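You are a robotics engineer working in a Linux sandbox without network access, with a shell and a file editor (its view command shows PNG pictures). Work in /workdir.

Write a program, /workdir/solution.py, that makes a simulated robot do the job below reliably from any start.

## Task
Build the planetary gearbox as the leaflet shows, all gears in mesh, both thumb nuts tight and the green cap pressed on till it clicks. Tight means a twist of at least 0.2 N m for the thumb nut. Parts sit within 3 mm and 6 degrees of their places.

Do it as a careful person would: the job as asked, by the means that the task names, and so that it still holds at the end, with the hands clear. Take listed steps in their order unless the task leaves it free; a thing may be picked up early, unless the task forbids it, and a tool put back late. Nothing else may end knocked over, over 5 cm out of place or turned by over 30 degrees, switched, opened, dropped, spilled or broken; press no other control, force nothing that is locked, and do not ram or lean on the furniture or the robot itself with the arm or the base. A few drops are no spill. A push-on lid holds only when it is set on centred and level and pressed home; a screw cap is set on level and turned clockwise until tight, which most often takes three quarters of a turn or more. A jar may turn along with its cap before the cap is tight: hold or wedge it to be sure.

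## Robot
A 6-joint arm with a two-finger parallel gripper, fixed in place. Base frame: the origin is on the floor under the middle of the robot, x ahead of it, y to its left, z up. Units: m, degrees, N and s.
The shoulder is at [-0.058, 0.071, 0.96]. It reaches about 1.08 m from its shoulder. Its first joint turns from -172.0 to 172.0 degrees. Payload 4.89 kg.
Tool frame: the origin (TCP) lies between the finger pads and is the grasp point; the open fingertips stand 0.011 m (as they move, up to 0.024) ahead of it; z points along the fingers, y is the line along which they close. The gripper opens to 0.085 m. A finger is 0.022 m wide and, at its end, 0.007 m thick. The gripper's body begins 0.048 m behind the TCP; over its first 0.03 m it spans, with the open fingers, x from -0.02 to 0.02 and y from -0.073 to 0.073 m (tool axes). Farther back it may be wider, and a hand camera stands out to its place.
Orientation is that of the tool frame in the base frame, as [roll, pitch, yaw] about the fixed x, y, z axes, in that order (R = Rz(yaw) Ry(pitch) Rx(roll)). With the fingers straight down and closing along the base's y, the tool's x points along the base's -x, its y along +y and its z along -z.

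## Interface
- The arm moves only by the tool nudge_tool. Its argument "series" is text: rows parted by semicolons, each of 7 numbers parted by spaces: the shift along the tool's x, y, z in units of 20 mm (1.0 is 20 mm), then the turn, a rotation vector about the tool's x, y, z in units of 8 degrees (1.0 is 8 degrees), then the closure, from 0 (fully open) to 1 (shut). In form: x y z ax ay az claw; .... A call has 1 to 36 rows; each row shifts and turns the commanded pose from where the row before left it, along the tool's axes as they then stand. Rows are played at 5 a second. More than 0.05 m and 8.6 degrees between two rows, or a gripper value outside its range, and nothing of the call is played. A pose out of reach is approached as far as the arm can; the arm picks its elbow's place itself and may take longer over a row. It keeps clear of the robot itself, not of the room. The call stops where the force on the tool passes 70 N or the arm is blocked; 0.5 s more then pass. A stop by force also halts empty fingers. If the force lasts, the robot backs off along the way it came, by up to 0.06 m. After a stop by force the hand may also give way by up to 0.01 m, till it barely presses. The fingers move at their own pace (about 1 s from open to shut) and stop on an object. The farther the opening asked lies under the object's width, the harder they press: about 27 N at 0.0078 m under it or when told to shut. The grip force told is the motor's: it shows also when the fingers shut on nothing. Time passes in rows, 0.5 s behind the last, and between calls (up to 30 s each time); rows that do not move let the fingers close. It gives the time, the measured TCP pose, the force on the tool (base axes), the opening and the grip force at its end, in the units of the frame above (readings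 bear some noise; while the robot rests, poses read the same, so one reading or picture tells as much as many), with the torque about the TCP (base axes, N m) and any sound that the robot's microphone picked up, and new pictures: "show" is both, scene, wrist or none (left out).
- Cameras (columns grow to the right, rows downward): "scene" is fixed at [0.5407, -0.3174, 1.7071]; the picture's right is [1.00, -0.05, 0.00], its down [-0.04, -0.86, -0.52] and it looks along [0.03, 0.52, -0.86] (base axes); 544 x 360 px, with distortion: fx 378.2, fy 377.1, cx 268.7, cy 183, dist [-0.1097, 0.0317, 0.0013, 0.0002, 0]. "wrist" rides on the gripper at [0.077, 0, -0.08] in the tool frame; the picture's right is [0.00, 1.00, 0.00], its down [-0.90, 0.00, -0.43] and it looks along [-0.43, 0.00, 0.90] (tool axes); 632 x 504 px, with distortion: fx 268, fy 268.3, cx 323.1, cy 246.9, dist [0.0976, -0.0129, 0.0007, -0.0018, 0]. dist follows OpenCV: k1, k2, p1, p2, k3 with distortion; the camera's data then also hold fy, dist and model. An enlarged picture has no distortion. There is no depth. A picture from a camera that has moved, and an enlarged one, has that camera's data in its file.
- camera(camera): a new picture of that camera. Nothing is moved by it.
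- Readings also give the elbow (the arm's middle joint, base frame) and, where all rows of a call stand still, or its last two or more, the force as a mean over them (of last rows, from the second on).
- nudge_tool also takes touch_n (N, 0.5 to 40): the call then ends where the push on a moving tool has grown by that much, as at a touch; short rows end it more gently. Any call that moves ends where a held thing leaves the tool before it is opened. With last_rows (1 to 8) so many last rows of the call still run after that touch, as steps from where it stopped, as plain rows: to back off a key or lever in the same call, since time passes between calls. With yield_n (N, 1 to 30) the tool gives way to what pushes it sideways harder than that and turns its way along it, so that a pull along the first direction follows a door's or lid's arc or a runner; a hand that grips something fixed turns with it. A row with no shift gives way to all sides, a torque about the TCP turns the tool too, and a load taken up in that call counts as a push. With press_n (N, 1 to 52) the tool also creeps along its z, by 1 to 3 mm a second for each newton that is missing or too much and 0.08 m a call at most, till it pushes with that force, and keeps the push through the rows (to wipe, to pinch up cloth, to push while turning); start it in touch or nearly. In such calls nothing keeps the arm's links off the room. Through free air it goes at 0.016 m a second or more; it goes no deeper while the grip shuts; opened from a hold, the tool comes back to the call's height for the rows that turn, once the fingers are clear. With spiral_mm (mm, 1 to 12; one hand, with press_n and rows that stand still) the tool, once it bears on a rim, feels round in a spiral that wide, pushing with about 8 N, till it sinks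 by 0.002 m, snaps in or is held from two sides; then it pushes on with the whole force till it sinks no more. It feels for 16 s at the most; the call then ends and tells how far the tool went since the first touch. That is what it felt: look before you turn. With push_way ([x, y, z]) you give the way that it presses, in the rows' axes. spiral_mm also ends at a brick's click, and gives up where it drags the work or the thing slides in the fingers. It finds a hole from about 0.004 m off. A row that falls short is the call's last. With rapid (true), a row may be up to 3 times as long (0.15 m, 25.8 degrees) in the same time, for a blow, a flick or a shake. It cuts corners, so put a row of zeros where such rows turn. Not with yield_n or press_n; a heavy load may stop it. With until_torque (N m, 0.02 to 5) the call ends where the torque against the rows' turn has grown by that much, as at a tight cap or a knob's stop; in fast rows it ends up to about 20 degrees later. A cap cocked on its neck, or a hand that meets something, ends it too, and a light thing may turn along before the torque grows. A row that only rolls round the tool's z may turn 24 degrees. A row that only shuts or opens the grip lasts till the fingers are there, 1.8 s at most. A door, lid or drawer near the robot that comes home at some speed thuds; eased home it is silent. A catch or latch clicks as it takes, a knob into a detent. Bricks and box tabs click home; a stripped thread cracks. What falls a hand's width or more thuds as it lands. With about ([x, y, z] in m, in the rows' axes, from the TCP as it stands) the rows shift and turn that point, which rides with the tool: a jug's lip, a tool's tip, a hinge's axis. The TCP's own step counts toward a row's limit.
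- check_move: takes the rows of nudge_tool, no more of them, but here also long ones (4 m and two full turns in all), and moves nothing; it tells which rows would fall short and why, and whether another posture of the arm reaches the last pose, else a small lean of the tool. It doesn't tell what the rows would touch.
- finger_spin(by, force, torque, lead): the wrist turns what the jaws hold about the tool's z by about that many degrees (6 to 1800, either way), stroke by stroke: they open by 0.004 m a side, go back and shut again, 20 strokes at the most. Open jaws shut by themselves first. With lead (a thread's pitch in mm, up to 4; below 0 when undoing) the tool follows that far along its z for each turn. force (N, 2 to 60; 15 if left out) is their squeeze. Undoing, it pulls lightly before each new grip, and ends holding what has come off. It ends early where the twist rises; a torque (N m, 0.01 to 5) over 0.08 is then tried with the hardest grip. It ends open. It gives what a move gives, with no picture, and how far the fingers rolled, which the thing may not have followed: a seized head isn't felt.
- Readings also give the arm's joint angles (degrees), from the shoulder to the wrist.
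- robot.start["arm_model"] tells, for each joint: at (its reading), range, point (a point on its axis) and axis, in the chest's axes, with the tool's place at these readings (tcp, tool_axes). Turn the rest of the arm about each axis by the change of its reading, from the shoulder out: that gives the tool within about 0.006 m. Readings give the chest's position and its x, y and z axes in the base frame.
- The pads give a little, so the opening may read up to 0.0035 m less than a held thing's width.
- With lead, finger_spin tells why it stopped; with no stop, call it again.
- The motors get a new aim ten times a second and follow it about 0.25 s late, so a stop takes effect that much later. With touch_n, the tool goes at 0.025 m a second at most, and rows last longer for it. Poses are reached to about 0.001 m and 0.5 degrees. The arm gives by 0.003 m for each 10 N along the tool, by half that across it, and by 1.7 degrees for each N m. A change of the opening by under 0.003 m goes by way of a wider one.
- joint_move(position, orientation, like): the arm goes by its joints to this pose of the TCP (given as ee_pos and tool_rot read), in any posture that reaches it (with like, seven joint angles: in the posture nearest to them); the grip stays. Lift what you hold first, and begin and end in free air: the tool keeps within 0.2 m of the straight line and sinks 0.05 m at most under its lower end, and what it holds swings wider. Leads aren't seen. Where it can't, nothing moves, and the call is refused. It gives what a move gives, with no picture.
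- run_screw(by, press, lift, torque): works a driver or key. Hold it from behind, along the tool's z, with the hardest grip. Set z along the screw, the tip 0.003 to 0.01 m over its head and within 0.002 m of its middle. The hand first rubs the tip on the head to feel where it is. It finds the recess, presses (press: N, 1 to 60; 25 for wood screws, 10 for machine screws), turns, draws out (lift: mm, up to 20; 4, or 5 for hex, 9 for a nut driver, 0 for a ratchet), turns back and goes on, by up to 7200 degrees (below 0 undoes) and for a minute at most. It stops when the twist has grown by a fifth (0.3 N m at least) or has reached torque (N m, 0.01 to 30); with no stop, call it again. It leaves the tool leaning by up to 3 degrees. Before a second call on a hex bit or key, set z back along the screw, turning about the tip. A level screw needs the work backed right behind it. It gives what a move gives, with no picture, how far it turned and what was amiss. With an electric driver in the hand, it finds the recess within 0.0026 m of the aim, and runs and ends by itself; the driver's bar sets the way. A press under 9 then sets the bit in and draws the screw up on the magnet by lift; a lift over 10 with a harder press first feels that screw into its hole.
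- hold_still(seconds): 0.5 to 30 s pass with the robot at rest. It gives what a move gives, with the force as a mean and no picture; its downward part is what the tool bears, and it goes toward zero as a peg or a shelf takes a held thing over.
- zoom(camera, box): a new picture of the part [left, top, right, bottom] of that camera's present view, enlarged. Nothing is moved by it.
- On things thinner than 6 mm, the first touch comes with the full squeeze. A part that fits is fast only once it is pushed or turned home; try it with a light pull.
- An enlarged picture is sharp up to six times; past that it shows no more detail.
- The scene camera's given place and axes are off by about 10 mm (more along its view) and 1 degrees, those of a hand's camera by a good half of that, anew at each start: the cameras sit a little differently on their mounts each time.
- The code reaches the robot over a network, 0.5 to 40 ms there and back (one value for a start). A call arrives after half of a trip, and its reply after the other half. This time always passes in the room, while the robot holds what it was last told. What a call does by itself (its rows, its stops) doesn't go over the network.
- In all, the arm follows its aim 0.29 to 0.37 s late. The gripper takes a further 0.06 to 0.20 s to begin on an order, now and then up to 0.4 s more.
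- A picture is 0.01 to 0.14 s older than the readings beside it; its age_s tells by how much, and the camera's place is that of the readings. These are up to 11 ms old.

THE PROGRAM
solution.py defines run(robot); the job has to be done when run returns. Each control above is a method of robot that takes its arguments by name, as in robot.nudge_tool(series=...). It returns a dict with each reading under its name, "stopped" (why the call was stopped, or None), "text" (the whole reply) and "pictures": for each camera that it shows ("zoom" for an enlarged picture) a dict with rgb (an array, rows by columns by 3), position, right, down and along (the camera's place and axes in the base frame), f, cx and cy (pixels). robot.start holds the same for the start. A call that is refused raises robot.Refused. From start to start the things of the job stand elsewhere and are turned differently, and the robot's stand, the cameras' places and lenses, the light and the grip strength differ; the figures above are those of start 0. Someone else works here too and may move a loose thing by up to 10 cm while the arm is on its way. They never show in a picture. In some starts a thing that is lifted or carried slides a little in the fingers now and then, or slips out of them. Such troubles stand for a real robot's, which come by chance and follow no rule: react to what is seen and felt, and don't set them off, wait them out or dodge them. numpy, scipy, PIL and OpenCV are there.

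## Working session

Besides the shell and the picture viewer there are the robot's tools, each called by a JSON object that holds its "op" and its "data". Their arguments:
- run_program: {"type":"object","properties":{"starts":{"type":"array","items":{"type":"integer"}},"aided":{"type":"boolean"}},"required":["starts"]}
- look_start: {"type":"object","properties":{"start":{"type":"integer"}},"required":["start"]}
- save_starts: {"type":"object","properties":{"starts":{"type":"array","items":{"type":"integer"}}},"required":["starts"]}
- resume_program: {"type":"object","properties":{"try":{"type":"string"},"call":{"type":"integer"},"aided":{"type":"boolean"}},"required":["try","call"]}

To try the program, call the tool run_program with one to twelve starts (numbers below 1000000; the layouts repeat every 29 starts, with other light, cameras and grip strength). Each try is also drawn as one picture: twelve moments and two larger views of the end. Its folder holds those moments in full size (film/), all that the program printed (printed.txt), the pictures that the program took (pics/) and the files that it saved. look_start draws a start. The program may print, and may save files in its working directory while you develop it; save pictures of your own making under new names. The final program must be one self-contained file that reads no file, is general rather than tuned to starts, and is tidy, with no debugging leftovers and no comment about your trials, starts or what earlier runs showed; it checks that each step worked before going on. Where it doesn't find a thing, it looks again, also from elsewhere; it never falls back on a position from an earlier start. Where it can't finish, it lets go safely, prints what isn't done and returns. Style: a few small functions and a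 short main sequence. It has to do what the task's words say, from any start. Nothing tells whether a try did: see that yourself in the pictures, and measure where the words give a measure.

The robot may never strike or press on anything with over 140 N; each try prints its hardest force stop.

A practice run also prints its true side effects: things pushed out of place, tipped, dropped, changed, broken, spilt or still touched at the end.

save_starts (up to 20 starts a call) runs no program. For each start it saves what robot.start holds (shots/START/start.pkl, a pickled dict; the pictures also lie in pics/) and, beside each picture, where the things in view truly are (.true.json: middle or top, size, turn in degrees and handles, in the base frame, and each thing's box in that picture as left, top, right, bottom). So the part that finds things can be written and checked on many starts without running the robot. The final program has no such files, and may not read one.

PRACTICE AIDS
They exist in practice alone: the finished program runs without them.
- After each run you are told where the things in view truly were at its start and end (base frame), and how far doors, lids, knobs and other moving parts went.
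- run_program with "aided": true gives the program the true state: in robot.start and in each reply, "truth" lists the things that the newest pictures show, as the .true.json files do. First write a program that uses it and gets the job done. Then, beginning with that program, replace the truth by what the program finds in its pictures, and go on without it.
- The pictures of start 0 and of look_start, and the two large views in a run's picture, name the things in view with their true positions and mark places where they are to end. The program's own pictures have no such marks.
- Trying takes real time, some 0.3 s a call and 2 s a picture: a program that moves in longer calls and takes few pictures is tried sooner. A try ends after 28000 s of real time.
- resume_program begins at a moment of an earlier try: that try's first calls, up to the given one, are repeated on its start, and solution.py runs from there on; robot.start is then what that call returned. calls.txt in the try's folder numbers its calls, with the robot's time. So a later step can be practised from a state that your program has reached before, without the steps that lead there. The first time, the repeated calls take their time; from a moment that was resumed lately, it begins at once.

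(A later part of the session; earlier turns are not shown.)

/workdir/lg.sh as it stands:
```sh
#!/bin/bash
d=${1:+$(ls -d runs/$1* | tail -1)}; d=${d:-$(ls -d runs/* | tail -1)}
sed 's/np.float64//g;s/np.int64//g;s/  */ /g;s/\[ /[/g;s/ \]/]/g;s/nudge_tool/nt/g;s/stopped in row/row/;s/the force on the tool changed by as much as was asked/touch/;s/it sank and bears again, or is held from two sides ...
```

```bash
cd /workdir && ./lg.sh | grep -v 'second look\|locate\|entry err\|gripped\|^chest\|^elbow\|^joint' | cut -c1-220
```

```text
[243.5 c123] === step 4 ('planet', 90, 24) real 1.13
[243.5 c123] times {'nt': [1, 1, 1]} cpu 0.63
[254.3 c130] placing ((-0.04247028283476828), (240), 0)
[258.6 c132] hold [-0.17 -0.01 -0.06 0.44 -0.1 -0.21] 0.86
[266.8 c135] lowered [0.22 -0.53 -0.45 0.14 -0.2 0.09] [-0.4, -0.2, -0.2] [-0.02, 0.01, 0.01] 16.5
[270.9 c139] base [-0.06 -0.27 0. 0. 0. 0.12] 0.76
[270.9 c140] seen planet [-0.2 0.71 -0.76 -0.04 -0.03 -0.22] 0.85
[270.9 c141] seen carrier [0.02 0.58 0.69 0.53 0.07 -1.07] 0.74
[272.3 c142] === step 5 ('planet', 210, 24) real 49.75
[272.3 c142] times {'nt': [8, 19, 17], 'zoom': [6, 8, 0], 'joint_move': [2, 2, 2], 'nt+touch_n': [3, 17, 9]} cpu 2.72
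[283.2 c149] placing ((-2.2804268734054465), (60), 0)
[286.7 c151] hold [0.14 -0.07 -0.29 -0.01 -0.07 -0.24] 0.88
[294.6 c154] lowered [-0.63 -0. 0.26 -0.11 -0.17 -0.17] [-0.1, 0.3, 0.1] [0.01, 0.03, 0.01] 16.3
[298.7 c158] base [0.1 -0.04 0. 0. 0. -0.06] 0.66
[298.7 c159] seen planet [0.33 0.16 -0.56 0.04 0.04 -0.51] 0.85
[298.7 c160] seen carrier [-0.25 -0.1 0.41 -0.13 0.03 -0.01] 0.7
[300.1 c161] === step 6 ('planet', 330, 24) real 97.29
[300.1 c161] times {'nt': [8, 19, 17], 'zoom': [6, 8, 0], 'joint_move': [2, 2, 2], 'nt+touch_n': [3, 16, 9]} cpu 4.86
[310.1 c168] placing ((-1.8306263266398433), (270), 0)
[313.7 c170] hold [-0. -0.11 0.05 0.15 -0.28 0.28] 0.86
[321.9 c173] lowered [0.08 0.39 -0.78 -0.15 -0.08 0.16] [0.3, 0.7, -1.0] [0.01, 0.01, 0.01] 16.4
[326.2 c177] base [-0.15 -0.11 0. 0. 0. 0.19] 0.68
[326.2 c178] seen planet [-0.28 -0.45 -0.62 -0.11 0.03 0.22] 0.85
[326.2 c179] seen carrier [0.63 0.28 0.84 -0.09 -0.46 -0.22] 0.67
[326.2 c180] seen planet [-0.21 0.78 -0.56 0. -0.03 2.92] 0.86
[326.2 c181] seen planet [-0.47 -0.3 -0.59 -0.08 0.06 2.03] 0.86
[328.0 c182] === step 7 ('sun', 0, 24) real 154.3
[328.0 c182] times {'nt': [8, 20, 16], 'zoom': [8, 11, 0], 'joint_move': [2, 2, 2], 'nt+touch_n': [3, 21, 10]} cpu 7.37
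[338.8 c189] sun wishes [-4.35 -5.32 -4.04] 10.74
[338.8 c189] placing ((-2.2571287935667805), (210), 0)
[343.3 c191] hold [0.16 -0.16 0.01 -0.03 -0.33 0.08] 0.89
[352.1 c194] lowered [0. 0.15 0.06 -0.13 -0.33 0.22] [-1.8, 1.0, 0.5] [0.07, 0.07, 0.01] 15.9
[356.4 c198] base [0.22 0.52 0. 0. 0. -0.16] 0.7
[356.4 c199] seen sun [0.18 0.01 -0.66 0.01 -0.16 0.52] 0.84
[357.6 c200] === step 8 ('carrier', 0, 45) real 218.56
[357.6 c200] times {'nt': [8, 22, 18], 'zoom': [5, 7, 0], 'joint_move': [2, 2, 2], 'nt+touch_n': [3, 32, 10]} cpu 8.57
[370.1 c207] placing ((-2.163287558255055), (300), 0)
[374.6 c209] hold [-0.21 -0.23 0.21 0.72 -0.24 -0.82] 0.72
[380.8 c212] lowered [0.6 -0.39 0.81 0.22 0.16 -0.31] [-0.2, 0.6, -0.4] [0.03, 0.01, -0.02] 17.9
[385.1 c216] base [-0.28 -0.27 0. 0. 0. -0.07] 0.7
[385.1 c217] seen carrier [-0.2 -0.42 -0.3 -0.25 -0.1 0.46] 0.76
[386.3 c218] === step 9 ('long spacer', 0, 34) real 275.99
[386.3 c218] times {'nt': [8, 25, 18], 'zoom': [5, 8, 0], 'joint_move': [2, 2, 2], 'nt+touch_n': [3, 22, 8]} cpu 9.8
[395.7 c225] placing ((-4.7396338535418145), (240), 0)
[399.2 c227] hold [0.17 -0.11 0.27 0.01 0.05 -0.] 0.95
[402.3 c230] ! nt row 3: sank None [-0.7, 1.2, 0.7]
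[410.8 c230] down [-0.43 0.35 0.2 -0.28 -0.05 0.18] [-0.7, 1.2, 0.7] [0.0, 0.03, -0.01] 18.0
[415.1 c234] base [0.3 -0.42 0. 0. 0. 0.3] 0.61
[415.1 c235] seen long spacer [0.41 -0.28 -0.39 0.05 0.06 -0.] 0.9
[416.3 c236] === step 10 ('long spacer', 180, 34) real 351.73
[416.3 c236] times {'nt': [8, 20, 15], 'zoom': [5, 6, 0], 'joint_move': [2, 2, 2], 'nt+touch_n': [2, 7, 5], 'nt+press_n+spiral_mm': [1, 39, 8]} cpu 11.01
[428.2 c243] placing ((-3.980383085544312), (75), 0)
[433.3 c245] hold [0.32 -0.07 0.14 -0.02 0.04 0.] 0.93
[436.4 c248] ! nt row 3: sank None [-0.3, -1.4, 0.1]
[445.6 c248] down [0.64 0.15 0.03 -0.12 0.44 -0.51] [-0.3, -1.4, 0.1] [0.0, 0.0, 0.0] 17.3
[449.9 c252] base [0. 0.55 0. 0. 0. -0.3] 0.74
[449.9 c253] seen long spacer [-0.09 0.3 -0.42 -0.08 0.37 -0.] 0.86
[451.0 c254] === step 11 ('ring', 0, 52) real 443.97
[451.0 c254] times {'nt': [8, 28, 19], 'zoom': [5, 6, 0], 'joint_move': [2, 2, 2], 'nt+touch_n': [2, 6, 5], 'nt+press_n+spiral_mm': [1, 50, 9]} cpu 12.17
[463.9 c261] placing ((-2.81126239265133), (0), 0)
[467.4 c263] hold [0.1 0.37 -0.25 0.28 -0.11 -0.03] 0.9
[470.3 c266] ! nt row 3: sank None [-1.0, 0.2, 0.6]
[476.6 c266] down [-0.2 0.97 -0.07 -0.62 0.49 -0.06] [-1.0, 0.2, 0.6] [-0.04, -0.01, -0.03] 20.3
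[480.8 c270] base [0.04 0.21 0. 0. 0. -0.09] 0.79
[480.8 c271] seen ring [0.05 0.79 0.17 -0.97 -0.04 0.14] 0.76
[480.8 c272] seen carrier [-0.01 -0.4 -0.62 -0.6 0.08 0.09] 0.71
[482.3 c273] === step 12 ('planet', 90, 53) real 531.3
[482.3 c273] times {'nt': [8, 26, 19], 'zoom': [6, 8, 0], 'joint_move': [2, 3, 2], 'nt+touch_n': [2, 5, 4], 'nt+press_n+spiral_mm': [1, 44, 6]} cpu 13.54
[493.3 c280] placing ((-2.009337140576384), (330), 0)
[497.1 c282] hold [0.36 0.1 0.61 0.62 -0.07 0.51] 0.88
[504.1 c285] lowered [-0.23 -0.51 -0.28 0.22 0.04 0.08] [-0.1, -0.1, 0.1] [-0.03, 0.03, -0.02] 16.5
[508.2 c289] base [-0.5 -0.27 0. 0. 0. 0.07] 0.7
[508.2 c290] seen planet [-0.56 0.7 -0.46 -0.03 0.12 -0.02] 0.87
[508.2 c291] seen carrier [-0.42 -0.54 -0.24 -0.4 -0.07 0.23] 0.76
[509.8 c292] === step 13 ('planet', 210, 53) real 590.83
[509.8 c292] times {'nt': [8, 26, 17], 'zoom': [6, 9, 0], 'joint_move': [2, 2, 2], 'nt+touch_n': [3, 21, 8]} cpu 15.19
[520.1 c299] placing ((-1.2614551750578564), (180), 0)
[523.8 c301] hold [0.23 -0.18 0.29 -0.23 -0.16 -0.02] 0.85
[530.8 c304] lowered [0.08 -0.24 0.13 -0.33 -0.16 0.2] [-0.4, -0.2, 0.2] [-0.01, 0.0, -0.01] 16.6
[534.8 c308] base [0.32 0.05 0. 0. 0. 0.21] 0.77
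[534.8 c309] seen planet [0.39 -0.12 -0.8 -0.11 -0.03 -0.01] 0.87
[534.8 c310] seen carrier [0.41 -0.32 -0.19 -0.45 0.02 -0.23] 0.73
[536.4 c311] === step 14 ('planet', 330, 53) real 639.21
[536.4 c311] times {'nt': [8, 19, 16], 'zoom': [6, 9, 0], 'joint_move': [2, 2, 2], 'nt+touch_n': [3, 16, 8]} cpu 16.88
[548.2 c318] placing ((-1.1621335887129405), (150), 0)
[552.8 c320] hold [0.17 0.08 0.44 0.61 -0.04 -0.59] 0.86
[559.8 c323] lowered [-0.23 -1.08 -0.29 -0.19 -0.04 -0.06] [-0.4, -0.3, -0.4] [0.0, 0.03, 0.06] 16.4
[563.7 c327] base [0.06 -0.06 0. 0. 0. -0.15] 0.77
[563.7 c328] seen planet [0.75 0.6 -0.77 0.01 0.05 -0.63] 0.89
[563.7 c329] seen carrier [-0.3 -0.23 0.11 -0.21 0.43 -0.56] 0.67
[563.7 c330] seen planet [-0.12 0.22 -0.66 0.03 -0.08 -1.23] 0.85
[563.7 c331] seen planet [0.15 0.56 -0.7 0.01 -0.01 2.78] 0.86
[566.0 c332] === step 15 ('sun', 0, 53) real 708.88
[566.0 c332] times {'nt': [8, 28, 19], 'zoom': [8, 12, 0], 'joint_move': [2, 3, 2], 'nt+touch_n': [3, 24, 8]} cpu 19.13
[576.2 c339] sun wishes [-13.87 12.57 -14.49] -1.25
[576.2 c339] placing ((-2.4069354895699995), (60), 0)
[580.7 c341] hold [0.13 -0.19 0.78 -0.4 -0.47 0.42] 0.84
[588.1 c344] lowered [0.16 0.26 0.4 -0.14 -0.07 0.05] [-0.8, 0.2, 0.7] [-0.02, 0.01, -0.01] 15.8
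[592.2 c348] base [-0.05 -0.1 0. 0. 0. -0.06] 0.71
[592.2 c349] seen sun [-0.06 0.16 -0.75 0.01 0.02 -0.29] 0.85
[593.6 c350] === step 16 ('nut', 0, 63) real 815.39
[593.6 c350] times {'nt': [8, 34, 17], 'zoom': [5, 8, 0], 'joint_move': [2, 3, 2], 'nt+touch_n': [3, 61, 8]} cpu 20.57
[603.9 c357] placing ((-3.2212764769628595), (195), 0)
[608.0 c359] hold [-2.11 0.08 -3.09 0.48 -0.5 0.63] 0.86
[610.9 c362] ! nt row 5: touch None [1.2, -0.1, 0.1]
[612.4 c362] lowered [-0.85 0.87 3.9 -0.02 -0.09 -0.15] [1.2, -0.1, 0.1] [0.02, 0.04, 0.01] 25.9
[612.4 c363] ! finger_spin None [-0.2, 0.8, 0.4]
[674.6 c363] time_s: 674.6
ee_pos: [0.5738, 0.4106, 0.8347]
tool_rot: [179.8, 0.0, 54.4]
ft_force: [-0.2, 0.8, 0.4]
mean force: [0.06, 0.18, -0.2]
wrist_torque: [-0.04, 0.0, 0.01]
width: 0.0387
grip_force: 0.1
fingers rolled: 980.0
strokes: 6 [-1.9 1.02 1.09 0.9 0.2 -80.55]
[674.6 c364] ! finger_spin None [-0.5, 0.4, -1.7]
[736.3 c364] time_s: 736.3
ee_pos: [0.574, 0.4102, 0.8326]
tool_rot: [-179.6, 0.5, 54.1]
ft_force: [-0.5, 0.4, -1.7]
mean force: [0.01, -0.06, 0.05]
wrist_torque: [0.0, 0.0, 0.01]
width: 0.0383
grip_force: 0.1
fingers rolled: 900.0
strokes: 6 [-2.09 1.44 -1. 1.75 0.19 -80.85]
[736.3 c365] ! finger_spin the twist at the wrist rose to the torque asked for None [-0.9, 0.2, 0.0]
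[760.9 c365] time_s: 760.9
ee_pos: [0.574, 0.4105, 0.8327]
tool_rot: [-179.7, 0.0, 164.4]
ft_force: [-0.9, 0.2, 0.0]
mean force: [-0.17, 0.05, -0.3]
wrist_torque: [-0.02, -0.01, 0.01]
width: 0.0383
grip_force: 0.0
fingers rolled: 119.0
strokes: 3
stopped: the twist at the wrist rose to the torque asked for [-2.07 1.1 -0.91 0.9 -0.7 29.45]
[765.6 c370] base [0.04 0.21 0. 0. 0. 0.71] 0.78
[765.6 c371] seen nut [-0.5 0.09 1.09 -1.18 0.17 4.41] 0.79
[766.9 c372] === step 17 ('nut', 180, 63) real 1570.84
[766.9 c372] times {'nt': [8, 21, 17], 'zoom': [5, 7, 0], 'joint_move': [3, 4, 3], 'nt+touch_n': [3, 16, 6], 'finger_spin': [3, 707, 148]} cpu 22.38
[777.9 c379] placing ((-4.2280024999042976), (105), 0)
[781.9 c381] hold [0.32 0.09 0.16 0.7 -0.33 0.03] 0.78
[785.0 c384] ! nt row 4: touch None [-0.9, 0.3, 0.9]
[786.4 c384] lowered [0.55 0.09 6.48 -0. 0.17 -0.02] [-0.9, 0.3, 0.9] [-0.02, -0.02, -0.02] 25.8
[786.4 c385] ! finger_spin None [-0.1, -1.0, -0.5]
[851.2 c385] time_s: 851.2
ee_pos: [0.6746, 0.3126, 0.8354]
tool_rot: [-179.7, -0.8, 46.0]
ft_force: [-0.1, -1.0, -0.5]
mean force: [-0.07, -0.02, -0.07]
wrist_torque: [0.01, -0.01, -0.04]
width: 0.0389
grip_force: 0.0
fingers rolled: 1050.0
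strokes: 7 [1.37 0.2 4.49 -0.2 0.39 -150.12]
[851.2 c386] ! finger_spin None [0.6, 0.3, -0.9]
[914.6 c386] time_s: 914.6
ee_pos: [0.6745, 0.3125, 0.8336]
tool_rot: [179.9, -0.9, 46.0]
ft_force: [0.6, 0.3, -0.9]
mean force: [-0.02, -0.11, -0.15]
wrist_torque: [-0.02, -0.01, 0.03]
width: 0.0389
grip_force: 0.1
fingers rolled: 900.0
strokes: 6 [1.38 0.42 2.69 -0.47 0.87 -150.11]
[914.6 c387] ! finger_spin the twist at the wrist rose to the torque asked for None [0.2, 0.3, -0.2]
[938.7 c387] time_s: 938.7
ee_pos: [0.6743, 0.3122, 0.834]
tool_rot: [-179.7, 1.3, -125.4]
ft_force: [0.2, 0.3, -0.2]
mean force: [0.07, 0.01, 0.0]
wrist_torque: [0.0, 0.01, -0.01]
width: 0.0394
grip_force: 0.1
fingers rolled: 39.0
strokes: 2
stopped: the twist at the wrist rose to the torque asked for [1.5 0.56 3.1 0.6 0.73 38.48]
[943.4 c392] base [-0.12 -0.17 0. 0. 0. -0.23] 0.79
[943.4 c393] seen nut [-0.63 0.36 1.35 0.01 -0.26 -2.18] 0.64
[944.7 c394] === step 18 ('crank', 0, 74) real 2254.54
[944.7 c394] times {'nt': [8, 21, 17], 'zoom': [5, 8, 0], 'joint_move': [3, 6, 2], 'nt+touch_n': [3, 14, 6], 'finger_spin': [3, 634, 152]} cpu 24.07
[958.9 c401] placing ((-2.151481830380904), (120), 0)
[963.4 c403] hold [-0.03 -0.14 -0.35 0.27 0.34 -0.52] 0.66
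[968.3 c406] lowered [-0.31 0.31 0.07 -0.03 -0.06 -0.12] [-1.0, -0.3, 0.5] [-0.01, 0.0, -0.03] 17.8
[972.2 c410] base [0.04 0.24 0. 0. 0. 0.09] 0.66
[972.2 c411] seen crank [-0.1 0.1 -0.26 0.46 0.23 -0.03] 0.75
[973.6 c412] === step 19 ('cap', 0, 83) real 2346.81
[973.6 c412] times {'nt': [8, 42, 20], 'zoom': [5, 10, 0], 'joint_move': [2, 3, 2], 'nt+touch_n': [3, 36, 7]} cpu 25.46
[983.1 c419] placing ((-3.289829679038407), (210), 0)
[986.6 c421] hold [-0.05 -0.1 -0.05 -0. -1.79 -0.] 0.89
[991.1 c424] lowered [-0.12 -0.51 0.62 0.2 -0.19 -0.18] [0.3, 0.5, 0.3] [0.02, 0.01, 0.02] 21.5
[998.2 c430] ! nt row 4: touch None [-0.8, 0.9, 0.6]
[999.6 c430] touch [-0.06 0.09 14.02 2.2 0.17 -150.07] [-0.8, 0.9, 0.6]
[1001.8 c431] time_s: 1001.8
ee_pos: [0.6241, 0.3612, 0.8596]
tool_rot: [-179.7, 1.6, -164.0]
ft_force: [-2.4, -1.3, 15.2]
mean force: [-2.74, -0.87, 13.42]
wrist_torque: [-0.05, 0.17, 0.03]
width: 0.0002
grip_force: 23.6
heard: snap [0.16 -0.37 12.72 2.2 0.17 -150.07]
[1004.0 c432] time_s: 1004.0
ee_pos: [0.6244, 0.3613, 0.8594]
tool_rot: [-179.7, 1.7, -164.0]
ft_force: [-6.3, -2.7, 30.6]
mean force: [-5.72, -2.11, 27.91]
wrist_torque: [-0.13, 0.27, 0.04]
width: 0.0002
grip_force: 24.0
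[1006.2 c433] time_s: 1006.2
ee_pos: [0.6246, 0.3615, 0.8593]
tool_rot: [-179.8, 1.9, -163.9]
ft_force: [-9.0, -4.5, 44.6]
mean force: [-8.96, -3.73, 43.19]
wrist_torque: [-0.12, 0.43, 0.0]
width: 0.0002
grip_force: 24.0
[1008.8 c436] base [0.17 -0.18 0. 0. 0. 0.08] 0.78
[1008.8 c437] seen cap [-0.12 -0.13 -0.72 -0.79 1.35 -0.] 0.92
[1010.1 c438] === step 20 real 2477.69
[1010.1 c438] times {'nt': [11, 36, 20], 'zoom': [5, 9, 0], 'joint_move': [3, 9, 3], 'nt+touch_n': [4, 25, 7], 'nt+press_n': [3, 51, 7]} cpu 26.99
```

```bash
cd /workdir && ls && wc -l src/* x/dbg.py x/e6.py && cat mk.sh lg.sh && cat src/a_*.py src/b_*.py src/c_*.py
```

```text
lg.sh
mk.sh
mont.py
pics
runs
shots
solution.py
src
start0
v
x
   69 src/a_geom.py
   93 src/b_shape.py
   54 src/c_parts.py
  160 src/d_view.py
  137 src/e_arm.py
  106 src/f_find.py
  110 src/g_bench.py
  168 src/h_handle.py
   46 src/i_main.py
   30 x/dbg.py
   19 x/e6.py
  992 total
#!/bin/bash
# mk.sh UPTO [RESUME] [EXTRA]
cat src/[a-z]_*.py x/dbg.py x/e6.py $3 > solution.py
echo "UPTO=$1; RESUME='/workdir/$2'" >> solution.py
python3 -c "import solution"
#!/bin/bash
d=${1:+$(ls -d runs/$1* | tail -1)}; d=${d:-$(ls -d runs/* | tail -1)}
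sed 's/np.float64//g;s/np.int64//g;s/  */ /g;s/\[ /[/g;s/ \]/]/g;s/nudge_tool/nt/g;s/stopped in row/row/;s/the force on the tool changed by as much as was asked/touch/;s/it sank and bears again, or is held from two sides/sank/' $d/log.txt
"""Builds the two-stage planetary gearbox in the order of its leaflet.

Lengths are in millimetres and angles in degrees; a pose is a 4 x 4 matrix.
Every part is located by fitting the edges of its shape to hand-camera pictures.
"""
import cv2
import numpy as np
from scipy.optimize import least_squares
from scipy.spatial.transform import Rotation


# ---------------------------------------------------------------- poses

def pose(x=0.0, y=0.0, z=0.0, yaw=0.0):
    return screw([x, y, z, 0, 0, yaw])


def screw(six):
    """The pose with this shift and this rotation vector."""
    T = np.eye(4)
    T[:3, :3] = cv2.Rodrigues(np.radians(np.asarray(six[3:], float)))[0]
    T[:3, 3] = six[:3]
    return T


def unscrew(T):
    return np.r_[T[:3, 3], Rotation.from_matrix(T[:3, :3]).as_rotvec(degrees=True)]


def inv(T):
    return np.linalg.inv(T)


def apply(T, points):
    return np.asarray(points, float) @ T[:3, :3].T + T[:3, 3]


def nudged(T, six):
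    """T shifted along the base axes and turned about its own origin."""
    step = screw(six)
    step[:3, 3] += T[:3, 3] - step[:3, :3] @ T[:3, 3]
    return step @ T


def at_height(T, z):
    return pose(z=z - T[2, 3]) @ T


def yaw_of(T):
    return np.degrees(np.arctan2(T[1, 0], T[0, 0]))


def tilt_of(T):
    return np.degrees(np.arccos(np.clip(T[2, 2], -1, 1)))


def wrap(angle, period=360.0):
    return (angle + period / 2) % period - period / 2


def apart(A, B):
    """Level distance between two poses."""
    return np.hypot(*(A[:2, 3] - B[:2, 3]))


def unit(v):
    return v / np.maximum(np.linalg.norm(v, axis=-1, keepdims=True), 1e-9)


# ---------------------------------------------------------------- shapes

def disc(radius, x=0.0, y=0.0, sides=36, phase=0.0):
    angles = np.radians(phase + np.arange(sides) * 360 / sides)
    return np.c_[x + radius * np.cos(angles), y + radius * np.sin(angles)]


def bar(*stations):
    """Outline that is symmetric about the x axis, from (x, half width) pairs."""
    side = np.array(stations, float)
    return np.r_[side * [1, -1], side[::-1]]


def around(count, outline, low, high, phase=0.0):
    """Copies of a prism, spread evenly about the z axis."""
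    return [(outline @ pose(yaw=phase + k * 360 / count)[:2, :2].T, low, high) for k in range(count)]


class Shape:
    """A union of upright prisms (outline, low, high), less holes that go right through.

    It looks the same after a turn by period (0 if it is round). Its edges are sampled at the
    given spacing, leaving out those within the radius vague.
    """

    def __init__(self, prisms, holes=(), period=360.0, spacing=0.7, vague=0.0):
        self.period = period
        self.corners = np.vstack([np.c_[o, np.full(len(o), z)] for o, *ends in prisms for z in ends])
        self.radius = np.hypot(*self.corners[:, :2].T).max()
        self.height = self.corners[:, 2].max()
        self.middle = np.array([0, 0, self.height / 2])
        self._rasterise(prisms, holes)
        walls = list(prisms)
        for hole in holes:
            beside = self._cell(hole[0] + 0.5 * unit(hole[0] - hole.mean(0)))
            walls.append((hole[::-1], self.low[beside], self.high[beside]))
        edges = np.concatenate([self._edge_samples(*wall, spacing) for wall in walls])
        point, _, one, other = edges.transpose(1, 0, 2)
        buried = self.holds(point + 0.4 * one - 0.2 * other) | self.holds(point + 0.4 * other - 0.2 * one)
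        self.edges = edges[~buried & self.holds(point - 0.2 * (one + other)) & (np.hypot(*point.T[:2]) >= vague)]
        self.cloud = point[np.unique(np.rint(point / 4), axis=0, return_index=True)[1]]

    def _cell(self, points):
        index = np.clip(np.rint((points[..., :2] + self.radius + 1) * 10), 0, len(self.low) - 1).astype(int)
        return index[..., 1], index[..., 0]

    def _rasterise(self, prisms, holes):
        size = int(20 * (self.radius + 1)) + 1
        self.low = np.full((size, size), np.inf, np.float32)
        self.high = -self.low
        for outline, low, high in list(prisms) + [(hole, None, None) for hole in holes]:
            corners = np.rint((outline + self.radius + 1) * 160).astype(np.int32)
            inside = cv2.fillPoly(np.zeros((size, size), np.uint8), [corners], 1, shift=4) > 0
            self.low[inside] = np.inf if low is None else np.minimum(self.low[inside], low)
            self.high[inside] = -np.inf if low is None else np.maximum(self.high[inside], high)

    @staticmethod
    def _edge_samples(outline, low, high, spacing):
        """Rows of (point, direction, normal of one face, normal of the other face)."""
        up = np.array([0.0, 0.0, 1.0])
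        corners = np.c_[outline, np.zeros(len(outline))]
        sides = np.roll(corners, -1, 0) - corners
        normals = unit(np.cross(sides, up))
        rows = []
        for corner, side, normal, before in zip(corners, sides, normals, np.roll(normals, 1, 0)):
            count = max(1, round(np.linalg.norm(side) / spacing))
            for share in (np.arange(count) + 0.5) / count:
                rows.append([corner + share * side + high * up, unit(side), normal, up])
                rows.append([corner + share * side + low * up, unit(side), normal, -up])
            if np.cross(before, normal)[2] > 0:
                rows += [[corner + z * up, up, normal, before] for z in np.arange(low + spacing / 2, high, spacing)]
        return np.array(rows)

    def holds(self, points):
        cell = self._cell(points)
        return (points[..., 2] > self.low[cell]) & (points[..., 2] < self.high[cell])

    def hides(self, points, eye):
        """Which of the points this shape hides from the eye, all in its own frame."""
        rays = unit(eye - points)
        reach = np.hypot(self.radius, self.height / 2)
        nearest = ((self.middle - points) * rays).sum(1)
        steps = np.maximum(nearest - reach, 0.3)[:, None] + 2 * reach * np.linspace(0, 1, 48) ** 1.5
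        return self.holds(points[:, None] + steps[..., None] * rays[:, None]).any(1)

    def seen_edges(self, eye):
        """Edge samples that show from the eye: outlines, and rims whose two faces both show."""
        point, way, one, other = self.edges.transpose(1, 0, 2)
        first, second = (((eye - point) * normal).sum(1) > 0 for normal in (one, other))
        edges = self.edges[(first != second) | (first & second & (way[:, 2] == 0))]
        return edges[~self.hides(edges[:, 0] + 0.2 * (edges[:, 2] + edges[:, 3]), eye)]


def gear_prisms():
    tooth = bar((11.5, 1.9), (14, 1.95), (15.5, 1.55), (17.2, 0.45))
    return [(disc(12), 0, 11.2)] + around(12, tooth, 1.9, 9.7)


def hexagon(across_flats):
    return disc(across_flats / np.sqrt(3), sides=6, phase=30)


SHAPES = {
    "base": Shape([(bar((-87.7, 57.7), (87.7, 57.7)), 10.65, 11.1), (disc(12.1), 11.1, 15.5), (disc(7.8), 15.5, 21.9),
                   (disc(3.9), 21.9, 89.2), (disc(1.8), 90.5, 91)]
                  + around(2, disc(2.9, 70), 11.1, 68) + around(2, disc(2, 70), 68.8, 69.3), [], 180, 1.5),
    "carrier": Shape([(disc(14.7, sides=12), 0, 8)] + around(3, bar((10, 9), (30, 9)), 0, 8, 90)
                     + around(3, disc(8.9, 30), 0, 8, 90) + around(3, disc(4, 30), 8, 25.6, 90)
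                     + around(3, disc(2.3, 30, sides=18), 27.7, 28.3, 90), [hexagon(16.6)], 120, 1),
    "short spacer": Shape([(disc(9, sides=72), 0, 11)], [disc(3.3)], 0),
    "long spacer": Shape([(disc(9, sides=72), 0, 18)], [disc(3.3)], 0),
    "ring": Shape([(disc(55, sides=180), 0, 11)] + around(2, bar((50, 7.45), (70, 7.45)), 0, 11)
                  + around(2, disc(10, 70, sides=60), 0, 11),
                  [disc(43), disc(3.25, 70), disc(3.25, -70)], 180, 2, vague=50),
    "planet": Shape(gear_prisms() + [(disc(8.5, sides=72), 11.2, 20.3)], [disc(4.25)], 30),
    "sun": Shape(gear_prisms() + [(disc(11.5), 11.2, 21.2), (hexagon(16), 21.2, 28.8)], [disc(4.25)], 60),
    "nut": Shape([(disc(8), 0, 4.2), (disc(12.6, sides=12), 4.2, 14)], [disc(3.5)], 30),
    "crank": Shape([(disc(14.1), 0, 8), (bar((-28, 9), (-9, 9)), 0, 8), (disc(9, -28), 0, 8),
                    (bar((9, 7), (37.5, 7)), 0, 8), (disc(7, 37.5), 0, 8), (disc(5.8, 37.5), 8, 29)],
                   [hexagon(16.6)], 360, 1),
    "cap": Shape([(disc(11, sides=72), 0, 12)], [], 0),
}
FINGER = Shape([(bar((-12, 4.5), (12, 4.5)), 0, 60), (bar((-15, 12), (15, 12)) + [0, 12], 18, 75)], spacing=20)


def round_grips(width, height, step=15, phase=0, x=0.0, dislike=0.0):
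    return [(pose(x, 0, height, yaw), width, dislike) for yaw in range(phase, 360, step)]


# Ways to hold each part: the hand's pose on it, the width there and how much that way is disliked.
GRIPS = {
    "carrier": [(pose(yaw=arm) @ pose(28, 0, 1.5, yaw), 18, dislike)
                for arm in (90, 210, 330) for yaw, dislike in ((180, 0), (0, 25))],
    "short spacer": round_grips(18, 2),
    "long spacer": round_grips(18, 5),
    "ring": [(pose(yaw=ear) @ pose(70, 0, 1.5, 180 + yaw), 20, abs(yaw) / 2)
             for ear in (0, 180) for yaw in (-20, 0, 20)]
            + [(pose(yaw=side + yaw) @ pose(48.5, 0, 1.5, way), 12.5, 20 + abs(yaw) / 2)
               for side in (90, 270) for yaw in range(-50, 51, 10) for way in (90, 270)],
    "planet": round_grips(17, 12.7),
    "sun": round_grips(16, 22.5, 60, 30),
    "nut": round_grips(24.4, 4.5, 30, 15),
    "crank": [(pose(-23, 0, 1.5), 18, 0), (pose(-23, 0, 1.5, 180), 18, 25)] + round_grips(11.6, 12, x=37.5, dislike=40),
    "cap": round_grips(22, 2.5),
}
```

```bash
cd /workdir && cat src/d_*.py src/e_*.py
```

```text
# ---------------------------------------------------------------- fitting shapes to pictures

def even_grain(rgb):
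    """The picture on a scale where its grain is alike in light and shade."""
    return 20 * np.sqrt(rgb.astype(np.float32) + 10)


class View:
    """An undistorted picture with its camera's pose and the (shape, pose) pairs that block it."""

    def __init__(self, picture, camera, blockers=()):
        self.rgb = np.ascontiguousarray(picture["rgb"])
        self.f, self.centre = picture["f"], np.array([picture["cx"], picture["cy"]])
        self.size = np.array(self.rgb.shape[1::-1])
        self.camera, self.blockers = camera, list(blockers)
        smooth = cv2.GaussianBlur(even_grain(self.rgb), (0, 0), 1.0)
        self.slopes = [cv2.Sobel(smooth, -1, dx, 1 - dx) / 8 for dx in (1, 0)]

    def project(self, points, camera=None):
        local = apply(inv(self.camera if camera is None else camera), points)
        return local[..., :2] / local[..., 2:] * self.f + self.centre

    def shows(self, pixels):
        return ((pixels > 3) & (pixels < self.size - 4)).all(-1)

    def rays(self, pixels):
        return unit((pixels - self.centre) / self.f @ self.camera[:3, :2].T + self.camera[:3, 2])

    def on_level(self, pixels, z):
        """Where the rays of these pixels meet the height z."""
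        rays = self.rays(pixels)
        return self.camera[:3, 3] + rays * (z - self.camera[2, 3]) / rays[..., 2:]

    def scale(self, T):
        """Pixels to the millimetre at this pose."""
        return self.f / apply(inv(self.camera), T[:3, 3])[2]

    def outline(self, shape, T):
        """The shape's visible edge points, with their pixels and outward normals in the picture."""
        eye = self.camera[:3, 3]
        edges = shape.seen_edges(apply(inv(T), eye))
        for other, where in self.blockers:
            edges = edges[~other.hides(apply(inv(where) @ T, edges[:, 0]), apply(inv(where), eye))]
        point, way, one, other = edges.transpose(1, 0, 2)
        pixels, ahead, outside = (self.project(apply(T, point + 0.1 * d)) for d in (0, way, one + other))
        normals = unit(ahead - pixels)[:, ::-1] * [1, -1]
        normals *= np.sign(((outside - pixels) * normals).sum(1))[:, None]
        keep = self.shows(pixels) & (np.linalg.norm(ahead - pixels, axis=1) > 0.03 * self.scale(T))
        return point[keep], pixels[keep], normals[keep]

    def find_edges(self, pixels, normals, reach):
        """How far along each normal the likeliest edge lies, and how clear it is (0 to 1)."""
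        steps = np.arange(-reach - 1, reach + 1.01, 0.5)
        where = (pixels[:, None] + steps[:, None] * normals[:, None]).astype(np.float32)
        dx, dy = (cv2.remap(slope, where, None, cv2.INTER_CUBIC) for slope in self.slopes)
        nx, ny = normals.T[:, :, None, None]
        slope = np.linalg.norm(dx * nx + dy * ny, axis=2)
        clean = np.maximum(slope - 1.5 * np.linalg.norm(dy * nx - dx * ny, axis=2), 0)[:, 1:-1]
        left, here, right = slope[:, :-2], slope[:, 1:-1], slope[:, 2:]
        clean *= (here >= left) & (here > right)
        best = np.arange(len(pixels)), (np.sqrt(clean) * np.exp(-(steps[1:-1] / reach) ** 2)).argmax(1)
        bend = np.maximum(2 * here[best] - left[best] - right[best], 1e-6)
        offsets = steps[1:-1][best[1]] + np.clip(0.25 * (right[best] - left[best]) / bend, -0.25, 0.25)
        return offsets, clean[best] ** 2 / (clean[best] ** 2 + 1.5 ** 2)

    def match(self, shape, T, reach):
        """Edge points of the shape, the pixels where they are seen, normals and weights."""
        points, pixels, normals = self.outline(shape, T)
        if not len(points):
            return points, pixels, normals, np.zeros(0)
        offsets, weights = self.find_edges(pixels, normals, reach)
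        return points, pixels + offsets[:, None] * normals, normals, weights

    def misfit(self, match, T, camera=None):
        points, pixels, normals, _ = match
        return ((self.project(apply(T, points), camera) - pixels) * normals).sum(1)

    def support(self, shape, T):
        """The share of the shape's edges that the picture bears out."""
        slack = max(1.0, 0.2 * self.scale(T))
        match = self.match(shape, T, 2 * slack)
        if len(match[0]) < 20:
            return 0.0
        return np.mean(match[3] * np.exp(-0.5 * (self.misfit(match, T) / slack) ** 2))


FLAT, STANDING, UPRIGHT = ((50, 50, z, 0, 0, 50) for z in (0, 3, 50))
FREE = (50,) * 6


def refine(views, shape, T, freedom=UPRIGHT, reach=1.5):
    """Draws the shape onto the nearby edges; freedom is the expected error of each coordinate."""
    spread = np.array(freedom, float)
    axes = np.flatnonzero(spread)
    moved = np.zeros(len(axes))
    for share in (1, 1, 0.6, 0.35, 0.2, 0):
        rows, errors = [np.diag(3 / spread[axes])], [3 * moved / spread[axes]]
        if not shape.period:
            rows.append(30 * np.r_[0, 0, 0, T[:3, 2]][None, axes])
            errors.append([0.0])
        for view in views:
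            pixels = np.clip(share * reach * view.scale(T), 2.5, 40)
            match = view.match(shape, T, pixels)
            error = view.misfit(match, T)
            weight = np.sqrt(match[3] / (1 + (3 * error / pixels) ** 2))
            slopes = [view.misfit(match, nudged(T, 0.01 * np.eye(6)[k])) - error for k in axes]
            rows.append(100 * np.array(slopes).T * weight[:, None])
            errors.append(error * weight)
        step = np.zeros(6)
        step[axes] = np.linalg.lstsq(np.vstack(rows), -np.concatenate(errors), rcond=None)[0]
        moved += step[axes]
        T = nudged(T, step)
    return T, np.mean([view.support(shape, T) for view in views])


def edge_field(rgb):
    """Edge directions of a picture as doubled angles, so that clutter cancels."""
    dx, dy = (cv2.Scharr(even_grain(rgb), -1, k, 1 - k) / 32 for k in (1, 0))
    field = np.dstack([(dx * dx - dy * dy).sum(2), (2 * dx * dy).sum(2)])
    size = np.sqrt(np.linalg.norm(field, axis=2, keepdims=True))
    return cv2.GaussianBlur(field / (size * (size + 12) + 1e-6), (0, 0), 0.7)


def correlate(field, pixels, normals, span):
    """How well an outline agrees with the edge field at each shift of up to span pixels."""
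    cells = np.rint(pixels).astype(int)
    corner, size = cells.min(0), np.ptp(cells, axis=0) + 1
    stencil = np.zeros((size[1], size[0], 2), np.float32)
    nx, ny = normals.T
    np.add.at(stencil, tuple((cells - corner).T[::-1]), np.c_[nx * nx - ny * ny, 2 * nx * ny] / len(cells))
    window = cv2.warpAffine(field, np.c_[np.eye(2), span - corner], tuple(int(s) for s in size + 2 * span))
    return cv2.matchTemplate(window, stencil, cv2.TM_CCORR)


def search(view, shape, guesses, within, freedom=UPRIGHT):
    """The best fit of the shape that is turned like one of the guesses and lies near it."""
    grain = max(shape.radius / 45, 0.4)
    shrink = min(1.0, 1 / (grain * view.scale(guesses[0])))
    field = edge_field(cv2.resize(view.rgb, None, fx=shrink, fy=shrink, interpolation=cv2.INTER_AREA))
    span = int(within * view.scale(guesses[0]) * shrink) + 1
    found = []
    for T in guesses:
        _, pixels, normals = view.outline(shape, T)
        if len(pixels) < 20:
            continue
        _, score, _, place = cv2.minMaxLoc(correlate(field, (pixels + 0.5) * shrink - 0.5, normals, span))
        middle = apply(T, shape.middle)
        seen = view.on_level(view.project(middle) + (np.array(place) - span) / shrink, middle[2])
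        found.append((score, pose(*(seen - middle)) @ T))
    found.sort(key=lambda item: -item[0])
    fits = [refine([view], shape, T, freedom, 3 * grain) for _, T in found[:3]]
    return max(fits, key=lambda fit: fit[1], default=(guesses[0], 0.0))


def turns(shape, T):
    """The pose T at every distinct turn of the shape about the vertical."""
    step = min(5.0, 200 / shape.radius)
    return [nudged(T, [0, 0, 0, 0, 0, yaw]) for yaw in np.arange(0, shape.period or 1, step)]


# ---------------------------------------------------------------- the arm
# The hand's frame has its origin between the shut fingertips, z up the fingers, x towards the camera.

HAND_IN_TOOL = screw([0, 0, 24, 180, 0, 0])
FULL_OPENING = 85.0
ARM_ORIGIN, ARM_LENGTH, ARM_OFFSET = np.array([60.0, 0.0, 960.0]), 837.0, 134.0
HAND_LENGTH, WRIST_LENGTH = 266.0, 100.0


class Trouble(Exception):
    """A step did not work out."""


def posture(hand):
    """How far the arm is stretched (1 is straight) and how far its last joint is rolled."""
    wrist = apply(hand, [0, 0, HAND_LENGTH]) - ARM_ORIGIN
    swing = np.arctan2(wrist[1], wrist[0]) - np.arcsin(min(1, ARM_OFFSET / np.hypot(*wrist[:2])))
    side = np.array([-np.sin(swing), np.cos(swing), 0])
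    out = unit(np.cross(side, hand[:3, 2]))
    stretch = np.linalg.norm(wrist - ARM_OFFSET * side - WRIST_LENGTH * out) / ARM_LENGTH
    return stretch, np.degrees(np.arctan2(out @ hand[:3, 1], -out @ hand[:3, 0]))


def reachable(hand):
    stretch, roll = posture(hand)
    return stretch < 0.99 and abs(roll) < 160


def clearance(hand, opening, points):
    """The gap between the hand and the nearest of the points."""
    w = opening / 2
    boxes = np.array([(-11, w, 0, 11, w + 8, 20), (-11, w, 20, 11, w + 14, 40), (-19.5, w, 39, 19.5, w + 14, 72),
                      (-14, w, 42, 14, w + 33, 55), (-14, w, 55, 14, w + 42, 72), (-20, 0, 72, 20, 68, 102),
                      (-38, 0, 102, 38, 68, 125), (60, 0, 88, 100, 22, 130), (-62, 0, 105, 70, 22, 160),
                      (-45, 0, 125, 45, 45, 205), (-60, 0, 205, 60, 60, 330)])
    local = apply(inv(hand), points)[:, None]
    local[..., 1] = abs(local[..., 1])
    return np.maximum(boxes[:, :3] - local, local - boxes[:, 3:]).max(2).min(initial=99)


def picture_pose(picture):
    T = pose(*1000 * np.asarray(picture["position"]))
    T[:3, :3] = Rotation.from_matrix(np.c_[picture["right"], picture["down"], picture["along"]]).as_matrix()
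    return T


def between(start, goal, step):
    """Poses along the straight way, rolling the wrist the way that its joint allows."""
    roll = posture(goal)[1] - posture(start)[1]
    turn = unscrew(inv(start) @ goal @ pose(yaw=-roll))[3:]
    shift = goal[:3, 3] - start[:3, 3]

    def at(share):
        return pose(*share * shift) @ start @ screw([0, 0, 0, *share * turn]) @ pose(yaw=share * roll)

    angle = 100 * np.linalg.norm(unscrew(inv(start) @ at(0.01))[3:])
    count = int(np.ceil(max(np.linalg.norm(shift) / step, angle / 8, 1)))
    return [at((k + 1) / count) for k in range(count)]


class Arm:
    """Moves the hand in the base frame and takes pictures with its camera."""

    def __init__(self, robot):
        self.robot, self.opening = robot, FULL_OPENING
        self.note(robot.start)
        self.aim = self.hand
        self.lens = robot.start["pictures"]["wrist"]
        self.mount = inv(self.hand) @ picture_pose(self.lens)

    def note(self, reply):
        tool = pose(*1000 * np.array(reply["ee_pos"]))
        tool[:3, :3] = Rotation.from_euler("xyz", reply["tool_rot"], degrees=True).as_matrix()
        self.reply, self.hand, self.width = reply, tool @ HAND_IN_TOOL, 1000 * reply["width"]
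        if reply["stopped"]:
            self.aim = self.hand
        return reply["stopped"]

    def play(self, path, **options):
        """Follows the poses, one row each; returns why it was stopped, if it was."""
        for first in range(0, len(path), 36):
            rows = []
            for hand in path[first:first + 36]:
                step = unscrew(HAND_IN_TOOL @ inv(self.aim) @ hand @ inv(HAND_IN_TOOL))
                rows.append(" ".join(f"{v:.5f}" for v in (*step[:3] / 20, *step[3:] / 8,
                                                          1 - self.opening / FULL_OPENING)))
                self.aim = hand
            if self.note(self.robot.nudge_tool(series=";".join(rows), **options)):
                break
        return self.reply["stopped"]

    def move(self, *goals, step=35.0, rest=0, **options):
        path = [self.aim]
        for goal in goals:
            path += between(path[-1], goal, step)
        return self.play(path[1:] + path[-1:] * rest, **options)

    def settle(self, goal):
        """Goes to a pose close by, as exactly as the arm can."""
        tool = goal @ inv(HAND_IN_TOOL)
        angles = Rotation.from_matrix(tool[:3, :3]).as_euler("xyz", degrees=True)
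        self.aim = goal
        self.note(self.robot.joint_move(position=(tool[:3, 3] / 1000).tolist(), orientation=angles.tolist(),
                                        like=self.reply["joint angles"]))

    def set_fingers(self, opening):
        self.opening = opening
        self.play([self.aim] * 2)

    def fingers(self):
        return [(FINGER, self.hand @ pose(yaw=yaw) @ pose(0, self.width / 2 + 3.5, -1)) for yaw in (0, 180)]

    def look(self, points, margin, blockers=()):
        """An enlarged picture that takes in the points and a margin round them."""
        lens = self.lens
        size = np.array(lens["rgb"].shape[1::-1])
        spread = np.reshape(points, (-1, 1, 3)) + np.c_[disc(margin, sides=8), np.zeros(8)]
        local = apply(inv(self.hand @ self.mount), spread.reshape(-1, 3))
        flat = np.clip(local[:, :2] / np.maximum(local[:, 2:], 1), -1.2, 1.2)
        pixels = flat * (1 + lens["dist"][0] * (flat ** 2).sum(1, keepdims=True)) * lens["f"] + [lens["cx"], lens["cy"]]
        half = np.clip((np.ptp(pixels, axis=0) / size).max(), 1 / 6, 1) * size / 2
        middle = np.clip((pixels.min(0) + pixels.max(0)) / 2, half, size - half)
        reply = self.robot.zoom(camera="wrist", box=[int(round(v)) for v in (*middle - half, *middle + half)])
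        return View(reply["pictures"]["zoom"], self.hand @ self.mount, [*blockers, *self.fingers()])


def facing(point, distance, ahead=0.0):
    """A hand pose that has the point this far under its fingertips, leaning out if it has to."""
    upright = pose(*point)
    upright = upright @ pose(yaw=-posture(upright)[1])
    for lean in range(0, 60, 3):
        hand = upright @ screw([0, 0, 0, 0, lean, 0]) @ pose(-ahead, 0, distance)
        if posture(hand)[0] < 0.96:
            break
    return hand
```

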